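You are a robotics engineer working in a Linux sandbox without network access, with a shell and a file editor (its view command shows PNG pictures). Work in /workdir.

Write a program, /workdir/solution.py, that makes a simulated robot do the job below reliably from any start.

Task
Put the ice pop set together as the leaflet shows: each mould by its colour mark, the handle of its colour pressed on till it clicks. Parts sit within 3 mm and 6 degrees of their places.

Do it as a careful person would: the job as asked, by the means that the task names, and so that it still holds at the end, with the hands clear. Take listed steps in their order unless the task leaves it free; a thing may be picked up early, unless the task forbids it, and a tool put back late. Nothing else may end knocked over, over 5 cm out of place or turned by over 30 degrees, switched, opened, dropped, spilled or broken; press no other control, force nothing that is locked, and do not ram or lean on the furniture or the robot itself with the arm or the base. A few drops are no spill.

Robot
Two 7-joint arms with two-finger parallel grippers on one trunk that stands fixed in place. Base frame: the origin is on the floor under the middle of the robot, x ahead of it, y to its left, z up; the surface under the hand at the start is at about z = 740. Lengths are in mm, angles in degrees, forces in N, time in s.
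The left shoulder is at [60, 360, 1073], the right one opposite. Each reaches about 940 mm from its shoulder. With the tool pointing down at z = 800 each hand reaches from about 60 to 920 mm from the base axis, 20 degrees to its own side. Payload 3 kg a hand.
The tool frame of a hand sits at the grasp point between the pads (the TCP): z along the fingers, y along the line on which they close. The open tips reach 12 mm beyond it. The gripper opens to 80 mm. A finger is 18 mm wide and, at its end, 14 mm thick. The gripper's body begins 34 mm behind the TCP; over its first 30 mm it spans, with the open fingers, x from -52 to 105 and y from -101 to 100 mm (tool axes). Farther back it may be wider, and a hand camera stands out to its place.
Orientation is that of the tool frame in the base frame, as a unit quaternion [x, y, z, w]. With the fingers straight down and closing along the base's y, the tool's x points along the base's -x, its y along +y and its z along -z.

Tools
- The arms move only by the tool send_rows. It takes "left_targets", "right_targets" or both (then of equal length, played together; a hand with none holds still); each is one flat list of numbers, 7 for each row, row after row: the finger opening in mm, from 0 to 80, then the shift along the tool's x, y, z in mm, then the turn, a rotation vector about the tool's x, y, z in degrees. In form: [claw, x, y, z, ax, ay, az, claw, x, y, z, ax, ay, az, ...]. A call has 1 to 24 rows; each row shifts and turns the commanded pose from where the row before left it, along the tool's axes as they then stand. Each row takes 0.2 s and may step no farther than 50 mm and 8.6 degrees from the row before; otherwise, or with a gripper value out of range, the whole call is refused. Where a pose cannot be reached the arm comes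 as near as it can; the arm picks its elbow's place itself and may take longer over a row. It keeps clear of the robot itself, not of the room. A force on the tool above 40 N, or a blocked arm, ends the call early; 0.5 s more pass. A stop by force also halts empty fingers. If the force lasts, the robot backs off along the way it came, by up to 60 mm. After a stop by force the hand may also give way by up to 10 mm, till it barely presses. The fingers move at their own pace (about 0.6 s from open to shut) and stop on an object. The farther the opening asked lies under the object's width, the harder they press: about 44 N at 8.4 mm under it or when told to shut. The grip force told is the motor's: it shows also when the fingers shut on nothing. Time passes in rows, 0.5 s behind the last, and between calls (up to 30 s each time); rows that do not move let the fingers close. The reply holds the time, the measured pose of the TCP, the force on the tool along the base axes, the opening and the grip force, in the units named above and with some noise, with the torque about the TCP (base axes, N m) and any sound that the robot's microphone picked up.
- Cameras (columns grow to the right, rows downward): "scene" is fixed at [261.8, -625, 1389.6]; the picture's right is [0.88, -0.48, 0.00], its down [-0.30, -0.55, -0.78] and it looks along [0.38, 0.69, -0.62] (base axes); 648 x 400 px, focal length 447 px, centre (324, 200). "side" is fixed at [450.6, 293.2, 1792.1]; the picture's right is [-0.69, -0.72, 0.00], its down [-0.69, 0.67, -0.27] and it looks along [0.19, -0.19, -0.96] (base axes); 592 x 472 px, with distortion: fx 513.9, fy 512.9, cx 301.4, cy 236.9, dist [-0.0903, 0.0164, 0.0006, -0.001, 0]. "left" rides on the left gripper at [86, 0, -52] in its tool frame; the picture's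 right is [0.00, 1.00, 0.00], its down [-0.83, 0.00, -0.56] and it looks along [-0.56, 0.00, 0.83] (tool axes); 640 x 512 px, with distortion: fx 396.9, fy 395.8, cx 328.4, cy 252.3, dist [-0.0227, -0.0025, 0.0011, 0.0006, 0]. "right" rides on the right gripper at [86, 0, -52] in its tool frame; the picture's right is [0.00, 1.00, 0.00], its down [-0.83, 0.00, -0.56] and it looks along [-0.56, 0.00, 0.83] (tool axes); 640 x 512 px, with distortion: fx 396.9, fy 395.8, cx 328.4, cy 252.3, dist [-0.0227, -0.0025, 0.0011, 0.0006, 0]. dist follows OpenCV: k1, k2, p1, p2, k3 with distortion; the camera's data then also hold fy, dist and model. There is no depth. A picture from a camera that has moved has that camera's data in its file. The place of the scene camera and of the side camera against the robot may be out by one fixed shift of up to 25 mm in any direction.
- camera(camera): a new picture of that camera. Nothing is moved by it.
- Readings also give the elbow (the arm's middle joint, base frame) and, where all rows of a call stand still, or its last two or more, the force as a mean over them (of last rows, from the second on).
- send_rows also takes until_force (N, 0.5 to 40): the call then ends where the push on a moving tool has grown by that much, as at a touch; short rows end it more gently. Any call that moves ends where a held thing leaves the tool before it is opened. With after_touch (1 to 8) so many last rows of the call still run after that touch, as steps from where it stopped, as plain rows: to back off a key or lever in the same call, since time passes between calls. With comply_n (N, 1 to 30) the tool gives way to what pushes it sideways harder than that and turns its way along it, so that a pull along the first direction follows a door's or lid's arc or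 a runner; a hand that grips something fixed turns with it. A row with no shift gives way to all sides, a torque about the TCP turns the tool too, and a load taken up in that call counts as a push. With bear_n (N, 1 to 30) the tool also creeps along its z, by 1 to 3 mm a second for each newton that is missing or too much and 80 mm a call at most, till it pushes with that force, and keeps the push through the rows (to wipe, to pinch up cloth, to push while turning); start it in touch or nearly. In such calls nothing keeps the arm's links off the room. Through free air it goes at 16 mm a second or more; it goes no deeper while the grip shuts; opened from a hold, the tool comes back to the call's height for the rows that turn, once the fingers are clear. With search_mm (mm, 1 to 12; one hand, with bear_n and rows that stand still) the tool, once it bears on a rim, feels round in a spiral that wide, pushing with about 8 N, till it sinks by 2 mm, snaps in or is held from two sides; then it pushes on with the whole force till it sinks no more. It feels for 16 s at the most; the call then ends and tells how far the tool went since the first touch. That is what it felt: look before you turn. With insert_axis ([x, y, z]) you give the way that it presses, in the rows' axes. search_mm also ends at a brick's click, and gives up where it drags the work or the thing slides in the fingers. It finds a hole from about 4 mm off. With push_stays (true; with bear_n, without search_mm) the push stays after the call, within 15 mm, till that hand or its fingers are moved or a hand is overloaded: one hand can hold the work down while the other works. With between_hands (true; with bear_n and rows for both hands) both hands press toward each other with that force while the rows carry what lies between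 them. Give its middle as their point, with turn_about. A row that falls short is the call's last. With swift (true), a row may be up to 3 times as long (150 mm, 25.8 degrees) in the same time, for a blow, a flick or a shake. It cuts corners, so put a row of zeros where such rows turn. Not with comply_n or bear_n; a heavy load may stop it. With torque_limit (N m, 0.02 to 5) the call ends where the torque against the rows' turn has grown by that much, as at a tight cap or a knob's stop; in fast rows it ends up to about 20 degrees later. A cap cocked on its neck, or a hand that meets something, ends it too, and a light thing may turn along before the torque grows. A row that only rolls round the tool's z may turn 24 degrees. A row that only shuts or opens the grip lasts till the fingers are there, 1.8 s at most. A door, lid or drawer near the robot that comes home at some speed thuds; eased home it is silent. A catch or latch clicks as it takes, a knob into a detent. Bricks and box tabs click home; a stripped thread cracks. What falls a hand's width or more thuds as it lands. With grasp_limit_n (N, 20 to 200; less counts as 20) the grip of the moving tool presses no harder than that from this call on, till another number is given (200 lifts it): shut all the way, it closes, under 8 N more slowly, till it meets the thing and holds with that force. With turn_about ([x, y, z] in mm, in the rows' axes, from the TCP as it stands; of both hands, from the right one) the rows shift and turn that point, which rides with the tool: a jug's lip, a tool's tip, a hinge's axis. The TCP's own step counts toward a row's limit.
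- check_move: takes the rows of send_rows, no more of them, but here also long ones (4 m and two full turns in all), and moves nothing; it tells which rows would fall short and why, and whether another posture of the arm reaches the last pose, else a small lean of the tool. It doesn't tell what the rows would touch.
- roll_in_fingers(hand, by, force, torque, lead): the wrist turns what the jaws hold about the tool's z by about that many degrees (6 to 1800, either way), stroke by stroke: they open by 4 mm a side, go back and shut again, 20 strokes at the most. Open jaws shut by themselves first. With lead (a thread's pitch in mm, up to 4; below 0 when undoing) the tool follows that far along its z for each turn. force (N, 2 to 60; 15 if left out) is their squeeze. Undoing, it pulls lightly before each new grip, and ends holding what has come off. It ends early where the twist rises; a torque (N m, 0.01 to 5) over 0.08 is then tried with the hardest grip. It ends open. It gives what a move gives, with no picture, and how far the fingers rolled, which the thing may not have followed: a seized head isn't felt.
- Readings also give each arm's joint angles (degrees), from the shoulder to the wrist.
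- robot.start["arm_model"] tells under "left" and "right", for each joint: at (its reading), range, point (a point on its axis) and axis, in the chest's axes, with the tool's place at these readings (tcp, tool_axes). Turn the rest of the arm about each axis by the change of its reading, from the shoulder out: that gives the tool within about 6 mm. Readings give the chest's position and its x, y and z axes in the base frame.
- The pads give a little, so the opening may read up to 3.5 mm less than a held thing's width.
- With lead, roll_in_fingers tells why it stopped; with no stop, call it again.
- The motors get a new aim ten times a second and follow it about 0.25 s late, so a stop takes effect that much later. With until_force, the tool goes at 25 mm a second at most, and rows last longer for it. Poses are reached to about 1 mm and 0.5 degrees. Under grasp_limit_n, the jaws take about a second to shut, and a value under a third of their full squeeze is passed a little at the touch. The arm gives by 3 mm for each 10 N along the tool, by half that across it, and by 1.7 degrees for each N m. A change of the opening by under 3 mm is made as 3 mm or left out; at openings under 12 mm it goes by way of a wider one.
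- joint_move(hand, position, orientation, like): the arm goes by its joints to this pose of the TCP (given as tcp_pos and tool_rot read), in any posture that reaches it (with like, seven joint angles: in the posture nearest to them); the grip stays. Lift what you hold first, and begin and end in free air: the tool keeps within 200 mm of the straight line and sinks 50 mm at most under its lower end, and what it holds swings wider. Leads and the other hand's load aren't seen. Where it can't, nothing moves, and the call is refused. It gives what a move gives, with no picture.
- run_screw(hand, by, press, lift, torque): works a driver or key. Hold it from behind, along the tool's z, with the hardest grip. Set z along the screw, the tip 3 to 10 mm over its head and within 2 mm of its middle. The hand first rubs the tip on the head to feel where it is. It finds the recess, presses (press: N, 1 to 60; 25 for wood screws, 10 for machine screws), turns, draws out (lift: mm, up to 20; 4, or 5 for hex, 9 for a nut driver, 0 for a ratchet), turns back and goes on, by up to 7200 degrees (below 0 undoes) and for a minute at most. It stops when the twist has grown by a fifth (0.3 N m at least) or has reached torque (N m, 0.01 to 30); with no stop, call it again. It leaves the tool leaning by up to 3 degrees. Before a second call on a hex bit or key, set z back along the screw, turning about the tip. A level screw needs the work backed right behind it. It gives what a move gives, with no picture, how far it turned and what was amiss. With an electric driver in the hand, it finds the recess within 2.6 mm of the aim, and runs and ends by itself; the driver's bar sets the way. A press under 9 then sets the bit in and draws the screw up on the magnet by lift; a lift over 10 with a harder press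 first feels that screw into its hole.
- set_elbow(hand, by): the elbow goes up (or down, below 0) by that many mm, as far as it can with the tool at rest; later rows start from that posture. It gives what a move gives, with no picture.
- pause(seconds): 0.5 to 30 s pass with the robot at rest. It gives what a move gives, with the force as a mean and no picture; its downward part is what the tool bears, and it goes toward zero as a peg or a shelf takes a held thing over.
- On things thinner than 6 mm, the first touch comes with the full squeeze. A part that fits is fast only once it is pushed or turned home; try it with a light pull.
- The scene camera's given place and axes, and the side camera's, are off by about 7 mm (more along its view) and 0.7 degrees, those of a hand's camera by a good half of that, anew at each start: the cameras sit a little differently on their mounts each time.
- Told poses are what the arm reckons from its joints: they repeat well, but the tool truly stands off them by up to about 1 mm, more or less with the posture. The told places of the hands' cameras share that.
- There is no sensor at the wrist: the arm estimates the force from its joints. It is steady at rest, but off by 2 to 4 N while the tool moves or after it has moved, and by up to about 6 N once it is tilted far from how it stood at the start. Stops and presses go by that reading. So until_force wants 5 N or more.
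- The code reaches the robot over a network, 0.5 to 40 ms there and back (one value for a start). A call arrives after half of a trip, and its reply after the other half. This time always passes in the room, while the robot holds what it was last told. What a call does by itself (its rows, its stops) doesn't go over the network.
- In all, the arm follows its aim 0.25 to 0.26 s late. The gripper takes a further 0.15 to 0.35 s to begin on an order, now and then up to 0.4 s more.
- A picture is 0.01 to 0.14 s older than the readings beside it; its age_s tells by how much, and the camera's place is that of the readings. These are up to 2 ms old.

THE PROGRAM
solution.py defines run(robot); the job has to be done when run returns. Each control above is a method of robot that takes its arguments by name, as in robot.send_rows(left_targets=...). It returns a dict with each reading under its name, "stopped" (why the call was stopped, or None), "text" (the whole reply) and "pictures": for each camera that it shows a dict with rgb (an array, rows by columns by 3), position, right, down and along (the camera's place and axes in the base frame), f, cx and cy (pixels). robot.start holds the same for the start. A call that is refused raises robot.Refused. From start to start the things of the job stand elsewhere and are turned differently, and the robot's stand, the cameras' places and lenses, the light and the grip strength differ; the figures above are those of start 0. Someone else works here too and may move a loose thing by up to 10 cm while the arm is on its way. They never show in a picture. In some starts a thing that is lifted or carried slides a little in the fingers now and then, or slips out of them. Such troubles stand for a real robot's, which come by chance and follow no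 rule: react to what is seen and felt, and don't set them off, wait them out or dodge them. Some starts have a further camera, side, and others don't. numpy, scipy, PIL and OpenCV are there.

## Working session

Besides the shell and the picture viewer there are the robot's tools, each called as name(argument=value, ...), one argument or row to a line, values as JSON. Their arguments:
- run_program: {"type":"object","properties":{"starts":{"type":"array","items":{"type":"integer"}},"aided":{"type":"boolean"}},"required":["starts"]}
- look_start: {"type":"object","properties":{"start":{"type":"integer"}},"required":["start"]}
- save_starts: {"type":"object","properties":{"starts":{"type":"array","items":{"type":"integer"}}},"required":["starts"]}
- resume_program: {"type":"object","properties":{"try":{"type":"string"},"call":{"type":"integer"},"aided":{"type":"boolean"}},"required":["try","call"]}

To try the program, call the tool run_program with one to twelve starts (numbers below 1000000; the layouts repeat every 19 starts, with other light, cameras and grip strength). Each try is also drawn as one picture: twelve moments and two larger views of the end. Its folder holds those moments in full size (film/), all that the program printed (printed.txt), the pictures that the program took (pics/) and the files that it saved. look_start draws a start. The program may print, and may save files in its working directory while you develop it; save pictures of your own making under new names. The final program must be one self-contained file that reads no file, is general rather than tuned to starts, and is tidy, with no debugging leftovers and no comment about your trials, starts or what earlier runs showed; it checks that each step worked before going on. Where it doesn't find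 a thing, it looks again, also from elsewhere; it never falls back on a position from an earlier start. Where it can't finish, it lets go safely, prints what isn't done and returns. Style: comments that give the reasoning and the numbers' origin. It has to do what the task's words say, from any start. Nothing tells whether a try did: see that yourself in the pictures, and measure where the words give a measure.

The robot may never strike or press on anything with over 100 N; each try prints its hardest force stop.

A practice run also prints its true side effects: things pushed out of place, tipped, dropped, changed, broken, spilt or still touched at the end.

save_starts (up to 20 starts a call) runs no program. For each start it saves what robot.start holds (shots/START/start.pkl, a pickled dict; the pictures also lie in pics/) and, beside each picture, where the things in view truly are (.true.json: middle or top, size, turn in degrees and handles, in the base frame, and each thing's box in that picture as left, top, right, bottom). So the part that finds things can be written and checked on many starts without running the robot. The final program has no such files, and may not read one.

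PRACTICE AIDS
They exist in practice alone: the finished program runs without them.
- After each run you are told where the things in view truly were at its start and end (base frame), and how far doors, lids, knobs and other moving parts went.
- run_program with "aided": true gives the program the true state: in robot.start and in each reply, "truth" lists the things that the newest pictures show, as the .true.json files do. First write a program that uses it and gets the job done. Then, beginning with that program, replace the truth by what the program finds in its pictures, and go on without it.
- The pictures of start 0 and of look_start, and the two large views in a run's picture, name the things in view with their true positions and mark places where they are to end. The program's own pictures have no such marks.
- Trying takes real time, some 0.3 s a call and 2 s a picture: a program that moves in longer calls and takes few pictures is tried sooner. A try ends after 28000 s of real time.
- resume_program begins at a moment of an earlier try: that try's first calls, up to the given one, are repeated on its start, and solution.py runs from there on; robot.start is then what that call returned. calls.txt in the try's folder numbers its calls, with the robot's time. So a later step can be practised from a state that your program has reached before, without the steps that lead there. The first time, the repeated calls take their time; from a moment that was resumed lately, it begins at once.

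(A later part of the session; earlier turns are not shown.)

```bash
cd /workdir && cat src/d_arm.py src/e_hand.py src/f_world.py
```

```text
# ---------------------------------------------------------------------------------------------
# Arms
# ---------------------------------------------------------------------------------------------

class Kinematics:
    """One arm's joints, from the robot's own arm model."""

    # An easy posture with the elbow up and the tool down, and how much straying from it counts.
    EASY = np.array([10., 15, 0, 110, 0, 55, -10])
    STRAY = np.array([.7, .5, 1.1, .5, .8, .7, .35]) / 90

    def __init__(self, start, side):
        model = start['arm_model'][side]
        chest = frame(start['chest axes'], start['chest position'])
        self.at = np.array(model['at'])
        self.low, self.high = np.transpose(model['range'])
        # 8 degrees are kept from every stop, and the elbow stays 12 short of straight (at 27).
        self.limits = self.low + 8, self.high - 8
        self.limits[0][3] = 39
        self.points = moved(chest, np.array(model['point']))
        self.axes = unit(np.array(model['axis']) @ chest[:3, :3].T)
        self.tool = chest @ frame(model['tool_axes'], model['tcp'])
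        self.crosses = np.cross(np.eye(3), self.axes[:, None])
        # Boxes round the upper arm, the forearm, the housing at its end and the wrist, each with
        # the number of the joint that carries it.
        shoulder, elbow, wrist = self.points[[1, 3, 5]]
        upper = frame([np.cross(self.axes[3], self.axes[2]), self.axes[3], self.axes[2]], shoulder)
        upper_length = (inv(upper) @ np.r_[elbow, 1])[2]
        along = self.axes[4] * np.sign(self.axes[4] @ (wrist - elbow))
        fore = frame([np.cross(self.axes[5], along), self.axes[5], along], wrist)
        out = unit(np.cross(self.axes[5], self.tool[:3, 2]))
        out *= np.sign(out @ (self.points[6] - wrist))
        last = frame([out, np.cross(self.tool[:3, 2], out), self.tool[:3, 2]], wrist)
        self.bodies = np.array([upper @ box(-70, 70, -70, 70, 0, upper_length), shift(*elbow) @ slab(150, 150, -75, 75),
                                fore @ box(-60, 60, -60, 60, -384, -150), fore @ box(-55, 55, -120, 120, -200, 55),
                                last @ box(-50, 135, -55, 55, -80, 55)])
        self.carriers = [2, 2, 4, 4, 5]

    def links(self, joints):
        """How each link has moved from the model's posture (postures x 7 x 4 x 4)."""
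        angle = np.radians(joints - self.at)[..., None, None]
        turned = np.eye(3) + np.sin(angle) * self.crosses + (1 - np.cos(angle)) * (self.crosses @ self.crosses)
        out = np.zeros(joints.shape + (4, 4))
        out[..., :3, :3], out[..., 3, 3] = turned, 1
        out[..., :3, 3] = self.points - (turned @ self.points[..., None])[..., 0]
        for joint in range(1, 7):
            out[:, joint] = out[:, joint - 1] @ out[:, joint]
        return out

    def tools(self, joints):
        return self.links(joints)[:, 6] @ self.tool

    def boxes(self, joints, load):
        """Boxes of the arm in each posture, followed by those of `load` (given in the tool frame)."""
        links = self.links(joints)
        return np.concatenate([links[:, self.carriers] @ self.bodies, links[:, 6:] @ self.tool @ load], 1)

    def strain(self, joints):
        """How awkward each posture is: far from the easy one, near a stop or nearly stretched out."""
        room = np.minimum(joints - self.low, self.high - joints)
        return ((((joints - self.EASY) * self.STRAY) ** 2).sum(-1) + (np.maximum(0, 1 - room / 25) ** 2).sum(-1) * 2
                + np.maximum(0, 1 - (joints[..., 3] - 35) / 25) ** 2)

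    def solve(self, targets, seeds, ease=.25, rounds=36):
        """Postures for the targets by damped least squares, and whether each got there."""
        low, high = self.limits
        joints = np.clip(seeds, low, high)
        for count in range(rounds + 1):
            links = self.links(joints)
            tools = links[:, 6] @ self.tool
            # A degree of turn counts like 3.5 mm of shift: the tool is about 200 mm from the wrist.
            error = np.c_[targets[:, :3, 3] - tools[:, :3, 3], untwist(targets @ inv(tools))[:, 3:] * 3.5]
            if count == rounds:
                return joints, norm(error, axis=1) < 1.5
            axes = (links[..., :3, :3] @ self.axes[..., None])[..., 0]
            points = (links[..., :3, :3] @ self.points[..., None])[..., 0] + links[..., :3, 3]
            rates = np.concatenate([np.cross(axes, tools[:, None, :3, 3] - points) * np.pi / 180, axes * 3.5], -1)
            # The spare joint eases the posture, except in the last rounds.
            wish = ((self.EASY - joints) * (self.STRAY * 90) ** 2 + 2 * np.maximum(0, low + 17 - joints)
                    - 2 * np.maximum(0, joints - high + 17)) * (ease if count < rounds - 6 else 0)
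            for _ in range(2):
                rest = error - (wish[:, None] @ rates)[:, 0]
                gain = np.linalg.solve(np.swapaxes(rates, 1, 2) @ rates + .1 * np.eye(6), rest[..., None])
                step = wish + (rates @ gain)[..., 0]
                stuck = ((joints <= low) & (step < 0)) | ((joints >= high) & (step > 0))
                if not stuck.any():
                    break
                rates, wish = rates * ~stuck[..., None], wish * ~stuck
            step /= np.maximum(1, np.abs(step).max(1, keepdims=True) / 25)
            joints = np.clip(joints + step, low, high)

    def postures(self, targets, near):
        """Several postures for each target (targets x 6 x 7) and their strain (inf: not reached)."""
        seeds = np.array([near] + [self.EASY + [0, 0, 0, 0, bend, 0, roll] for bend, roll in
                                   ((0, 70), (0, -130), (90, -110), (-90, 60), (130, 20))])
        joints, reached = self.solve(np.repeat(targets, len(seeds), 0), np.tile(seeds, (len(targets), 1)))
        strain = np.where(reached, self.strain(joints), np.inf)
        return joints.reshape(-1, len(seeds), 7), strain.reshape(-1, len(seeds))



class Trouble(Exception):
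    """A step did not work as planned; the job looks again and tries anew."""


class DeadEnd(Trouble):
    """Trying anew at once would be of no use; the job goes on with other parts first."""


# The arm's force reading is off by up to 6 N, so this is about the least that surely is a touch.
TOUCH = 9.


def was_cut_short(reply):
    return bool(reply['stopped']) or 'out of reach' in reply['text']


class Hand:
    """One arm with its gripper and camera: readings, moves, and what it holds."""

    def __init__(self, robot, readings, world, side):
        self.robot, self.readings, self.world, self.side = robot, readings, world, side
        self.arm, self.camera = Kinematics(robot.start, side), Camera()
        self.other = None
        self.aim = self.pose          # the commanded pose, from which the next rows start
        self.order = 80.              # the opening last asked for
        self.part = None
        self.grasp = None             # pose of the tool in the frame of the held part
        self.snapped = False          # a click has been heard in one of its calls
        self.outward = 1 if side == 'left' else -1
        # It waits high over its own end of the table.
        self.home = shift(450, 420 * self.outward, 1060) @ turn(y=180)
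        self.home_posture = self.arm.solve(self.home[None], self.arm.EASY[None])[0][0]

    pose = property(lambda self: frame(Rotation.from_quat(self.read('tool_rot')).as_matrix().T, self.read('tcp_pos')))
    joints = property(lambda self: self.read('joint angles'))
    opening = property(lambda self: float(self.read('gripper_width')))
    part_pose = property(lambda self: self.pose @ inv(self.grasp))

    def read(self, name):
        return np.array(self.readings[f'{self.side}_{name}'], float)

    def call(self, control, **arguments):
        try:
            reply = getattr(self.robot, control)(**arguments)
        except self.robot.Refused as refusal:
            raise Trouble(f'the {self.side} arm refused {control}: {refusal}')
        self.readings.update(reply)
        self.snapped |= 'snap' in reply['text']
        return reply

    def photo(self):
        """Take a picture and let the world model check itself against it."""
        picture = self.call('camera', camera=self.side)['pictures'][self.side]
        other = self.other
        robot = np.concatenate([self.pose @ gripper(self.opening)[:2 * len(FINGER)],
                                other.arm.boxes(other.joints[None], gripper(other.opening))[0]])
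        view = View(picture, self.camera, robot, [(hand.part, hand.part_pose) for hand in (self, other) if hand.part])
        self.world.add(view)
        return view

    def load(self):
        """Boxes of the gripper and of what it holds, in the tool frame."""
        own = gripper(self.opening)
        return np.concatenate([own, inv(self.grasp) @ self.part.shape.boxes]) if self.part else own

    def obstacles(self, without=None):
        """What a plan for this hand must avoid: the things, and the other arm at its waiting place."""
        other = self.other
        return np.concatenate([self.world.boxes(without), other.arm.boxes(other.home_posture[None], other.load())[0]])

    def check_hold(self):
        """Jaws that have shut to under 1.2 mm hold nothing: the thinnest piece, the stick, is 3 mm."""
        if self.part and self.opening < 1.2:
            part, near, self.part = self.part, self.part_pose[:3, 3], None
            self.world.forget(part, near)
            raise Trouble(f'the {part} slipped out of the {self.side} hand')

    def rows(self, target, step):
        """Rows along the straight line from the commanded pose to the target."""
        six = untwist(inv(self.aim) @ target)
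        count = int(max(1, np.ceil(norm(six[:3]) / step), np.ceil(norm(six[3:]) / 7)))
        spin = six[3:] / count
        return [[self.order, *(six[:3] / count) @ turn(*spin * k)[:3, :3], *spin] for k in range(count)]

    def still(self, count):
        return [[self.order, 0, 0, 0, 0, 0, 0]] * count

    def send(self, rows, **options):
        return self.call('send_rows', **{self.side + '_targets': [float(v) for row in rows for v in row]}, **options)

    def arrive(self, reply, target):
        """Note where a move has left the commanded pose. After a stop, emptied jaws get time to shut."""
        self.aim = self.pose if was_cut_short(reply) else target
        if reply['stopped'] and self.part:
            self.send(self.still(4))
        self.check_hold()

    def line(self, target, step=15., **options):
        """Go straight to the target and come to rest. Returns whether it got there unhindered, within
        a few times the arm's 1 mm and 0.5 degrees."""
        rows = self.rows(target, step) + self.still(0 if options else 2)
        for first in range(0, len(rows), 24):
            reply = self.send(rows[first:first + 24], **options)
            if was_cut_short(reply):
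                break
        self.arrive(reply, target)
        distance, angle = apart(self.pose, target)
        return not reply['stopped'] and distance < 3 and angle < 2

    def creep(self, target):
        """Go straight to the target, ready to stop at a touch. Returns whether it got there."""
        return self.line(target, step=5., until_force=TOUCH)

    def jaws(self, opening):
        if opening != self.order:
            self.order = float(opening)
            self.send(self.still(1))

    def options(self, path, around):
        """For tool paths (stops x paths x 4 x 4): the best posture at the first stop from which the arm
        can follow the path with its links clear, and its cost (inf: there is none)."""
        joints, cost = self.arm.postures(path[0], self.joints)
        which, seed = np.nonzero(np.isfinite(cost))
        now, strain = joints[which, seed], cost[which, seed]
        for targets in path if len(which) else []:
            later, reached = self.arm.solve(targets[which], now, ease=0, rounds=7)
            free = clearance(self.arm.boxes(later, GRIPPER[:0]), around, 8) >= 8
            smooth = np.abs(later - now).max(1) < 40
            now, strain = later, np.where(reached & free & smooth, np.maximum(strain, self.arm.strain(later)), np.inf)
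        cost[which, seed] = .3 * strain + np.abs(joints[which, seed] - self.joints).max(1) / 1000
        return joints[np.arange(len(cost)), cost.argmin(1)], cost.min(1)

    def route(self, goal):
        """Postures that lead to the goal posture without touching anything, or None."""
        load, other = self.load(), self.other
        around = np.concatenate([self.world.boxes(), other.arm.boxes(other.joints[None], other.load())[0]])
        ends = np.array([self.joints, goal])
        room = clearance(self.arm.boxes(ends, load), around) - 1.5

        def are_free(postures):
            # Keep 20 mm clear; near the two ends, nearly as much as there is room there.
            margin = np.minimum(20, (room + .4 * np.abs(postures[:, None] - ends).max(-1)).min(1))
            return clearance(self.arm.boxes(postures, load), around, 20) >= margin

        def is_open(first, last):
            return are_free(np.linspace(first, last, int(np.abs(last - first).max() / 1.5) + 2)).all()

        if is_open(*ends):
            return [goal]
        stops, costs = self.detours(ends)
        free = are_free(stops)
        stops, costs = np.concatenate([ends, stops[free]]), np.r_[0, 0, costs[free]]
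        lengths = np.abs(stops[:, None] - stops).max(-1) + (costs[:, None] + costs) / 2
        # Only the legs of the shortest route are checked; a blocked one is struck out.
        leg_is_open = functools.cache(lambda a, b: is_open(stops[a], stops[b]))
        for _ in range(600):
            onward, route = dijkstra(lengths, indices=1, return_predecessors=True)[1], [0]
            if onward[0] < 0:
                break
            while route[-1] != 1:
                route.append(onward[route[-1]])
            blocked = next((leg for leg in zip(route, route[1:]) if not leg_is_open(*leg)), None)
            if blocked is None:
                return list(stops[route[1:]])
            lengths[blocked] = lengths[blocked[::-1]] = np.inf
        return None

    def detours(self, ends):
        """Postures to go by, and what each counts in degrees of way: at each end a step up, back or
        outwards, high postures in between and, as a last resort, some scattered round the ends."""
        away, tools = np.array([-40, 60 * self.outward, 0]), self.arm.tools(ends)
        targets = np.concatenate([shift(z=50) @ tools, shift(z=120) @ tools, shift(z=220) @ tools, tools @ shift(z=-70),
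                                  tools @ shift(z=-150), shift(z=100) @ tools @ shift(z=-70), shift(-90, 0, 60) @ tools,
                                  shift(*away + [0, 0, 120]) @ tools, shift(*away * 2 + [0, 0, 200]) @ tools])
        asides, reached = self.arm.solve(targets, np.tile(ends, (len(targets) // 2, 1)), ease=0)
        high = [[swing, -12, 0, 122, 0, 70, ends[:, 6].mean()] for swing in (-35, -10, 35)]
        scattered = np.repeat(ends, 30, 0) + np.random.default_rng(0).normal(0, 12, (60, 7))
        stops = np.clip(np.concatenate([asides[reached], high, scattered]), *self.arm.limits)
        return stops, np.where(np.arange(len(stops)) < len(stops) - len(scattered), 5, 150)

    def leg(self, target, posture):
        """One leg of a route: by the joints or, if the robot finds no such way, by rows along the same path."""
        try:
            reply = self.call('joint_move', hand=self.side, position=target[:3, 3].tolist(), like=posture.tolist(),
                              orientation=Rotation.from_matrix(target[:3, :3]).as_quat().tolist())
        except Trouble:
            if all(self.line(tool) for tool in [*self.arm.tools(np.linspace(self.joints, posture, 6)[1:-1]), target]):
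                return
            raise
        self.arrive(reply, target)
        if reply['stopped']:
            raise Trouble(f'the {self.side} arm was stopped: {reply["stopped"]}')

    def travel(self, target, posture, opening=None):
        """Go through free air to the target pose. Empty jaws keep narrow on the way and take their opening there."""
        if opening and not self.part:
            self.jaws(min(opening, self.order))
        route = self.route(posture)
        if route is None:
            raise Trouble(f'the {self.side} arm has no free way')
        # Short legs keep the robot's own path close to the one that was checked.
        stops = []
        for start, end in zip([self.joints] + route, route):
            stops.extend(np.linspace(start, end, int(np.abs(end - start).max() / 60) + 2)[1:])
        for stop, tool in zip(stops, [*self.arm.tools(np.array(stops))[:-1], target]):
            self.leg(tool, stop)
        if opening and not self.part:
            self.order = float(opening)
        # The arm needs some 0.3 s to settle, and a picture may be 0.14 s old.
        self.send(self.still(1))
        self.check_hold()
        if apart(self.pose, target)[0] > 5:
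            self.aim = self.pose
            raise Trouble(f'the {self.side} arm fell short')

    def park(self):
        """Go to the waiting place; if the other arm bars the way, that one goes to its own first."""
        for hand in (self.other, self) if self.route(self.home_posture) is None else (self,):
            if np.abs(hand.joints - hand.home_posture).max() > 10:
                hand.travel(hand.home, hand.home_posture)


# ---------------------------------------------------------------------------------------------
# The model of the table
# ---------------------------------------------------------------------------------------------

class Part:
    """A mould or a handle."""

    def __init__(self, colour, shape):
        self.colour, self.shape = colour, shape
        self.pose = None         # where it rests; None while it is held or lost
        self.near = None         # where to look for it first
        self.doubted = False     # a picture has not shown it at its pose
        self.false_alarms = 0    # how often it was then found there all the same
        self.clicked = False
        self.done = False
        self.failures = []       # (step, hand, grasp) of what did not work

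    def __str__(self):
        return f'{self.colour} {self.shape.name}'

    def penalty(self, step, hand, grasps):
        """Extra cost for grasps like those with which this step has failed."""
        cost = np.zeros(len(grasps))
        for failed_step, failed_hand, grasp in self.failures:
            if (failed_step, failed_hand) == (step, hand):
                distance, angle = apart(grasp, grasps)
                cost += np.maximum(0, 1 - distance / 40 - angle / 60)
        return cost


class World:
    """Where everything is, as far as the pictures have told."""

    def __init__(self):
        self.parts = [Part(colour, shape) for shape in (MOULD, HANDLE) for colour in COLOURS]
        self.stand = self.drainer = self.leaflet = self.holes = None
        self.tray = np.zeros((0, 4, 4))
        # Until it has been seen, the arms keep out of all the room that the set may fill.
        self.unseen = [SET_ROOM, LEAFLET_ROOM]
        self.stand_doubted = False
        self.views = []          # the latest views, since anything was last known to have moved

    def fixtures(self):
        return np.concatenate([ROOM[:0]] + [pose @ boxes for pose, boxes in (
            (self.stand, STAND), (self.drainer, DRAINER), (self.leaflet, LEAFLET)) if pose is not None])

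    def boxes(self, without=None):
        parts = [part.pose @ part.shape.boxes for part in self.parts if part.pose is not None and part is not without]
        return np.concatenate([ROOM, np.reshape(self.unseen, (-1, 4, 4)), self.fixtures(), self.tray] + parts)

    def seat(self, part):
        return self.stand @ shift(*self.holes[part.colour]) @ shift(z=part.shape.seat)

    def is_seated(self, part):
        """Whether the part is seen within the task's 3 mm and 6 degrees, plus half as much for the error of sight."""
        distance, angle = apart(facing(self.seat(part), part.pose), part.pose)
        return distance < 4.5 and angle < 9

    def set_stand(self, stand):
        self.stand = stand
        for part in self.parts:
            if part.done:
                part.pose = self.seat(part)

    def rest(self, part, pose):
        """Note where a part has been seen; a handle is done only if it has clicked, too."""
        if part.pose is None or change(pose, part.pose) > 8:
            part.failures = [failure for failure in part.failures if failure[0] != 'pick']
        elif part.doubted:
            part.false_alarms += 1
        part.pose, part.near, part.doubted = pose, pose[:3, 3], False
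        part.done = self.is_seated(part) and (part.shape is MOULD or part.clicked)
        if part.done:
            part.pose = self.seat(part)

    def forget(self, part, near):
        part.pose, part.near, part.doubted, part.done, self.views = None, near, False, False, []

    def places(self, view):
        """(part, pose) of all that is known to be there in a view."""
        return [(part, part.pose) for part in self.parts if part.pose is not None] + list(view.loads)

    def sight(self, view, part, slack=1., searching=False):
        """A view prepared for a part. A search must not take the leaflet's prints for it."""
        others = [(other, pose) for other, pose in self.places(view) if other is not part]
        twins = [(other.shape.pieces, pose) for other, pose in others if other.colour == part.colour]
        twins.append(([MARK_PIECES[norm(HOLES - self.holes[part.colour], axis=1).argmin()]], self.stand))
        if searching:
            twins.append(([moved(LEAFLET[0], CUBE)], self.leaflet))
        blockers = np.concatenate([view.robot, self.fixtures()] + [pose @ other.shape.boxes for other, pose in others])
        return Sight(view, part.colour, blockers, twins, slack)

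    def add(self, view):
        """Keep a new view, and doubt each part of which it misses much."""
        self.views = self.views[-15:] + [view]
        for part in self.parts:
            if part.pose is not None and not part.doubted and view.inside(view.project(part.pose[None, :3, 3]))[0]:
                sight = self.sight(view, part)
                # Close to the lens, a small error in a finger or a held part hides much of what is behind.
                sight.blockers = grown(sight.blockers, 3)
                shown, missing, _ = sight.overlap(part.shape, part.pose)
                part.doubted = missing > max(300, shown) * (1 + part.false_alarms)

    def locate(self, part):
        """Seek a part in the latest views. Returns a place worth a closer look, if it is not sure."""
        views = self.views
        if len(views) < 2:
            return None
        pose, score = None, 0
        if part.pose is not None:
            showing = [view for view in views if view.inside(view.project(part.pose[None, :3, 3]))[0]]
            if len(showing) >= 2:
                pose, score = best_fit(part.shape, [part.pose], [self.sight(view, part) for view in showing])
        if score < GOOD_FIT:
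            found = search(part.shape, [self.sight(view, part, searching=True) for view in views])
            pose, score = max((pose, score), found, key=lambda fit: fit[1])
        # A fit deep within the table or a rack is false, however well it scores.
        solid = np.concatenate([ROOM[:1], self.stand @ STAND, self.drainer @ DRAINER])
        if score > FAIR_FIT and clearance((pose @ part.shape.boxes)[None], solid)[0] > -6:
            self.rest(part, pose)
            return None
        return pose[:3, 3] if score > .2 else None

    def fit_stand(self, views, stand, anchor=False):
        """Fit the stand, with what is seated in it, to the views. Returns its pose and the share that fits."""
        seated = [part for part in self.parts if part.done]
        pieces = MARK_PIECES + [moved(inv(self.stand) @ part.pose, piece)
                                for part in seated for piece in part.shape.pieces]
        sights = []
        for view in views:
            others = [(part, pose) for part, pose in self.places(view) if part not in seated]
            # The stand is taken a little low, or it would hide its own marks.
            blockers = np.concatenate([view.robot, stand @ shift(z=-.3) @ STAND]
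                                      + [pose @ part.shape.boxes for part, pose in others])
            sights.append(Sight(view, 'any', blockers, [(part.shape.pieces, pose) for part, pose in others]))
        return refine(pieces, stand, sights, 10, ON_TABLE, anchor=anchor)

    def fit_drainer(self, views, drainer):
        blockers = np.concatenate([self.stand @ STAND, drainer @ DRAINER[1:]])
        sights = [Sight(view, 'teal', np.concatenate([view.robot, blockers])) for view in views]
        for sight in sights:
            # Where a part covers the foot's rim, the picture tells nothing of it.
            sight.twins = ndimage.binary_dilation(ndimage.binary_opening(sight.view.masks['any']), iterations=3)
        return refine(FOOT_PIECES, drainer, sights, 10, ON_TABLE)

    def lay_tray(self):
        """The tray is a low slab under the moulds: its rim is 26 mm beyond them at the most."""
        poses = np.array([part.pose for part in self.parts
                          if part.shape is MOULD and part.pose is not None and not part.done])
        if len(poses):
            way = np.median(poses[:, :2, 2], 0)
            place = flat(0, 0, np.degrees(np.arctan2(way[1], way[0])))
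            points = moved(inv(place) @ poses, MOULD.points).reshape(-1, 3)
            low, high = points.min(0) - 28, points.max(0) + 28
            self.tray = (place @ box(low[0], high[0], low[1], high[1], 0, TRAY_HEIGHT))[None]
```

```bash
cd /workdir && cat dev/t35.py; echo ------; cat dev/t36.py; echo -----; cat dev/stress.py; echo ----; cat dev/debug.py
```

```text
"""Monte Carlo: dropped parts near fixtures -> is there a grasp?"""
exec(open('dev/env.py').read())
from multiprocessing import Pool
class Rob:
    def __init__(s,st): s.start=st
def setup(run,e):
    st,rec=pickle.load(open(f'runs/{run}/rec.pkl','rb'))
    w=World();w.unseen=[]
    for a in('stand','drainer','leaflet','holes','tray'): setattr(w,a,e[a])
    P={str(p):p for p in w.parts}
    for name,T,done in e['parts']: P[name].pose,P[name].done=T,done
    rd=dict(st);H=[Hand(Rob(st),rd,w,s) for s in('left','right')];H[0].other,H[1].other=H[1],H[0]
    return w,P,H
def lying_pose(shape,rng,lows):
    if shape is HANDLE: T=lows[rng.integers(len(lows))].copy()
    else:
        T=turn(x=84)@turn(z=90*(rng.random()<.2));T[2,3]=TABLE-moved(T,np.vstack(shape.pieces))[:,2].min()
    T[:2,3]=0
    return turn(z=rng.uniform(0,360))@T
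def sample(k):
    rng=np.random.default_rng(k);runs=sorted(glob.glob('runs/013*'));run=os.path.basename(runs[k%len(runs)])
    snap=pickle.load(open(f'runs/{run}/snap.pkl','rb'));held=[e for e in snap if e['held']!='None' and 'pick' in e['why']]
    e=held[rng.integers(len(held))];w,P,H=setup(run,e);p=P[e['held']]
    lows=[T for n,T,d in held[0]['parts'] if 'handle' in n and T[2,3]<764]
    src=e['loads'][0][1][:2,3];dst=w.seat(p)[:2,3];around=w.boxes()[1:]
    while True:
        T=lying_pose(p.shape,rng,lows);T[:2,3]=src+(dst-src)*rng.random()+rng.normal(0,45,2)
        if p.shape is MOULD and (np.abs(moved(inv(w.tray[0]),T[None,:3,3]))[0,:2]<.85).all():
            T[2,3]+=3;ar=np.array([b for b in around if not np.array_equal(b,w.tray[0])])
        else: ar=around
        if clearance((T@p.shape.boxes)[None],ar)[0]>-1: break
    p.pose=T
    return run,w,P,H,p
def work(k):
    run,w,P,H,p=sample(k)
    ok=plan_pick(H,p) is not None
    gaps=[clearance((p.pose@p.shape.boxes)[None],b,100)[0] for b in (w.stand@STAND,w.drainer@DRAINER,np.concatenate([q.pose@q.shape.boxes for q in w.parts if q is not p and q.pose is not None]))]
    return k,str(p),ok,p.pose[:3,3].round(),np.round(gaps)
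if __name__=='__main__':
    R=Pool(2).map(work,range(int(sys.argv[1])));pickle.dump(R,open('my/t35.pkl','wb'))
    for kind in('mould','handle'): print(kind,sum(kind in r[1] for r in R),'no grasp',sum(kind in r[1] and not r[2] for r in R))
    for r in R:
        if not r[2]: print(r)
------
src=open('dev/t35.py').read().split("def work")[0];exec(src)
def work(k):
    run,w,P,H,p=sample(k);out=[]
    for i in range(3):
        if plan_pick(H,p) is not None: out.append('PICK');break
        t=time.process_time();n=plan_nudge(H,p);t=time.process_time()-t
        if n is None: out.append('none');break
        d=n[3][:3,3]-n[2][:3,3];out.append('%s %s lean %.0f (%.0fs)'%(n[0].side,d[:2].round(),np.degrees(np.arccos(-n[2][2,2])),t));p.pose=shift(*d*(1-10/norm(d)))@p.pose
    return k,str(p),out
if __name__=='__main__':
    R0=[r for r in pickle.load(open('my/t35.pkl','rb')) if not r[2]]
    R=Pool(2).map(work,[r[0] for r in R0])
    for a,r in zip(R0,R): print(r[0],r[1],a[3],a[4],r[2])
    print(sum(r[2][-1]=='PICK' for r in R),'of',len(R))
-----

# ---- practice drops (aided runs only) ----
_DROP={'left':4,'rng':None}
def _maybe_drop(h,p):
    if _DROP['rng'] is None: _DROP['rng']=np.random.default_rng(int(h.robot.start['pictures']['scene']['rgb'].sum())%100000+SALT)
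    if h.part and _DROP['left'] and h.opening>1.5 and _DROP['rng'].random()<p:
        _DROP['left']-=1;log('FORCED_DROP',h.part,h.side,h.part_pose[:3,3],'axis',h.part_pose[:3,2].round(2).tolist())
        h.jaws(min(80,h.opening+30));h.send(h.still(3))
        h.jaws(0);h.check_hold()
        log('FORCED_DROP did not fall')
_leg=Hand.leg
def _leg2(h,t,q):
    _maybe_drop(h,.09);_leg(h,t,q)
Hand.leg=_leg2
_line_up=Job.line_up
def _line_up2(j,h,r):
    _maybe_drop(h,.03);return _line_up(j,h,r)
Job.line_up=_line_up2
SALT=0
----


# ======================= development only =======================
import pickle,time,traceback
np.set_printoptions(suppress=True,precision=1,linewidth=220)
LOG=open('log.txt','w');REC=[];STATE={'clock':0,'n':0,'truth':{},'t0':time.time()}
def log(*a): print('[%4d %6.1f %4.0f]'%(STATE['n'],STATE['clock'],time.time()-STATE['t0']),*a,file=LOG,flush=True)
def _desc(g,w=0): return 'w%.0f p%s lean%.0f'%(w,g[:3,3].round(0),np.degrees(np.arccos(np.clip(-g[2,2],-1,1))))
def _err(part,pose):
    t=STATE['truth'].get(f'{part.colour} ice pop {part.shape.name}')
    if t is None or pose is None: return ''
    return 'TRUE-err %s tilt %.0f/%d'%(pose[:3,3]-t['centre'],np.degrees(np.arccos(np.clip(pose[2,2],-1,1))),t['tilt'])
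class _Spy:
    def __init__(s,r): s.r=r;s.start=r.start;s.Refused=r.Refused;s.note(r.start)
    def note(s,o):
        for t in o.get('truth') or []:
            STATE.setdefault('first',{}).setdefault(t['name'],t)
            old=STATE['truth'].get(t['name']);STATE['truth'][t['name']]=t
            if old and 'pop mould' not in t['name'] and 'pop handle' not in t['name'] and norm(np.subtract(old['centre'],t['centre']))>1.5: log('TRUE-moved',t['name'],old['centre'],t['centre'],old['yaw'],t['yaw'])
    def __getattr__(s,n):
        def f(**a):
            STATE['n']+=1
            try: o=getattr(s.r,n)(**a)
            except s.r.Refused as e: REC.append((n,str(e)));log('REFUSED',n,e);raise
            STATE['clock']=o.get('clock',STATE['clock']);s.note(o)
            REC.append((n,{k:({c:{x:y for x,y in p.items() if x!='rgb'} for c,p in v.items()} if k=='pictures' else v) for k,v in o.items()}))
            heard=[l for l in o['text'].splitlines() if 'heard' in l]
            if o['stopped'] or heard: log('   ..',n,[k for k in a if 'targets' in k] or a.get('hand'),'stopped:',(o['stopped'] or '')[:75],heard,o.get('left_contact_force'),o.get('right_contact_force'))
            return o
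        return f
def _wrap(cls,name,before=None,after=None):
    f=getattr(cls,name) if cls else globals()[name]
    def g(*a,**k):
        try: before and before(*a,**k)
        except Exception as e: log('WRAP Error',name,e)
        r=f(*a,**k)
        try: after and after(r,*a,**k)
        except Exception as e: log('WRAP Error',name,e)
        return r
    setattr(cls,name,g) if cls else globals().__setitem__(name,g)
_print=print
def print(*a,**k):
    if 'file' not in k: log('PRINT',*a)
    if 'file' in k or not str(a[0]).startswith('Trouble'): _print(*a,**k)
_wrap(None,'best_fit',after=lambda r,sh,g,s,**k: (STATE.__setitem__('fit',r),log('      fit',sh.name,'views',len(s),'score %.2f'%r[1],'moved %.1f'%change(r[0],g[0]) if r[0] is not None else '')))
_wrap(World,'rest',after=lambda r,w,p,T: log('   rest',p,T[:3,3],'done' if p.done else '',_err(p,T),'off seat %s'%untwist(inv(w.seat(p))@T) if norm(w.seat(p)[:3,3]-T[:3,3])<30 else ''))
_wrap(World,'add',before=lambda w,v: STATE.__setitem__('d',[p for p in w.parts if p.doubted]),after=lambda r,w,v: [log('   DOUBT',p,_err(p,p.pose)) for p in w.parts if p.doubted and p not in STATE['d']])
_wrap(Job,'follow_stand',before=lambda j: log('FOLLOW_STAND'))
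_wrap(Job,'learn_drainer',before=lambda j: log('LEARN_DRAINER'))
_wrap(Hand,'route',before=lambda h,g: STATE.__setitem__('rt',time.process_time()),after=lambda r,h,g: (r is None or time.process_time()-STATE['rt']>2.5) and log('      ROUTE',h.side,r and len(r),'%.1f s'%(time.process_time()-STATE['rt'])))
_wrap(World,'fit_stand',after=lambda r,w,v,s,**k: log('      stand share %.2f'%r[1],untwist(inv(s)@r[0]),'TRUE-err %s'%(r[0][:2,3]-STATE['truth']['ice pop stand']['centre'][:2]) if 'ice pop stand' in STATE['truth'] else ''))
_wrap(World,'fit_drainer',after=lambda r,w,v,s: log('      drainer share %.2f'%r[1],r[0][:2,3]))
_wrap(None,'calibrate',after=lambda r,c,*a: log('   camera error',c.error.round(2).tolist()))
_wrap(None,'plan_pick',after=lambda r,h,p: r and log('PICK',p,r.hand.side,_desc(r.square,r.width),'skew %.0f'%apart(r.square,r.grasp)[1]))
_wrap(Job,'hand_over',before=lambda j,g,m: log('HANDOVER',g.part,'to',g.other.side,_desc(m.take.pose,m.take.width),'at',m.pose[:3,3]))
_wrap(Job,'place',before=lambda j,h,r,q: log('PLACE',h.part,h.side,_desc(h.grasp,h.opening),'gap %.0f'%(r[2,3]-70-h.part.shape.seat)))
_wrap(None,'way_out',after=lambda r,*a: __import__('sys')._getframe(2).f_code.co_name=='pick' and log('   way out',r[0][0][:3,3],'cost %.1f'%r[1]))
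_wrap(Job,'put_down',before=lambda j,h: log('PUTDOWN',h.part))
_wrap(Job,'find',before=lambda j,p,**k: log('FIND',p,p.near))
_wrap(Job,'grip',after=lambda r,j,h,t,w: log('   grip',r,'opening %.1f of %.0f'%(h.opening,w),'force',h.read('finger_force'),'at',untwist(inv(t)@h.pose),'F',h.read('contact_force')))
_wrap(Job,'enter',before=lambda j,h,t: STATE.__setitem__('en',STATE['n']),after=lambda r,j,h,t: log('   enter',r,'calls',STATE['n']-STATE['en'],'height %.1f'%(h.pose[2,3]-t[2,3])))
_wrap(Job,'press',after=lambda r,j,h,t: log('   press',r,untwist(inv(t)@h.pose)))
_wrap(Job,'measure_grasp',before=lambda j,h,*a,**k: STATE.__setitem__('g',h.grasp),after=lambda r,j,h,*a,**k: log('   grasp',r,h.side,'change',untwist(inv(h.grasp)@STATE['g']),_err(h.part,h.part_pose)))
_wrap(None,'plan_watch',after=lambda r,h,l: log('   watch',None if r is None else ((r[0]@HAND_CAMERA)[:3,3],(r[0]@HAND_CAMERA)[:3,2].round(2).tolist(),'along jaws %.2f'%((r[0]@HAND_CAMERA)[:3,2]@h.pose[:3,1]))))
_wrap(Job,'check_grasp',after=lambda r,j,h: log('   held',h.side,_err(h.part,h.part_pose)))
_wrap(Hand,'photo',after=lambda r,h: log('      photo',h.side))
_wrap(Hand,'travel',after=lambda r,h,T,q,*a,**k: (np.abs(h.joints-q).max()>8 or apart(h.pose,T)[0]>2) and log('      travel off',h.side,h.joints-q,untwist(inv(T)@h.pose)))
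_run=run
def run(robot):
    try: _run(_Spy(robot))
    except Exception: log(traceback.format_exc());_print(traceback.format_exc()[-600:])
    finally:
        log('END');pickle.dump(({k:v for k,v in robot.start.items() if k!='pictures'},REC),open('rec.pkl','wb'))
SNAP=[]
def _snap(view,h):
    import inspect
    w=h.world
    SNAP.append(dict(n=STATE['n'],side=h.side,error=h.camera.error.copy(),gains=h.camera.gains,robot=view.robot,tool=h.pose,opening=h.opening,
        why=[f.function for f in inspect.stack() if f.function in('pick','place','hand_over','find','survey','put_down','review')],
        loads=[(str(p),T) for p,T in view.loads],parts=[(str(p),p.pose,p.done) for p in w.parts],held=str(h.part),
        stand=w.stand,drainer=w.drainer,leaflet=w.leaflet,holes=w.holes,tray=w.tray,truth=dict(STATE['truth']),
        pic=REC[-1][1]['pictures'][h.side]))
_wrap(Hand,'photo',after=_snap)
_run2=run
def run(robot):
    try: _run2(robot)
    finally: pickle.dump(SNAP,open('snap.pkl','wb'))
```

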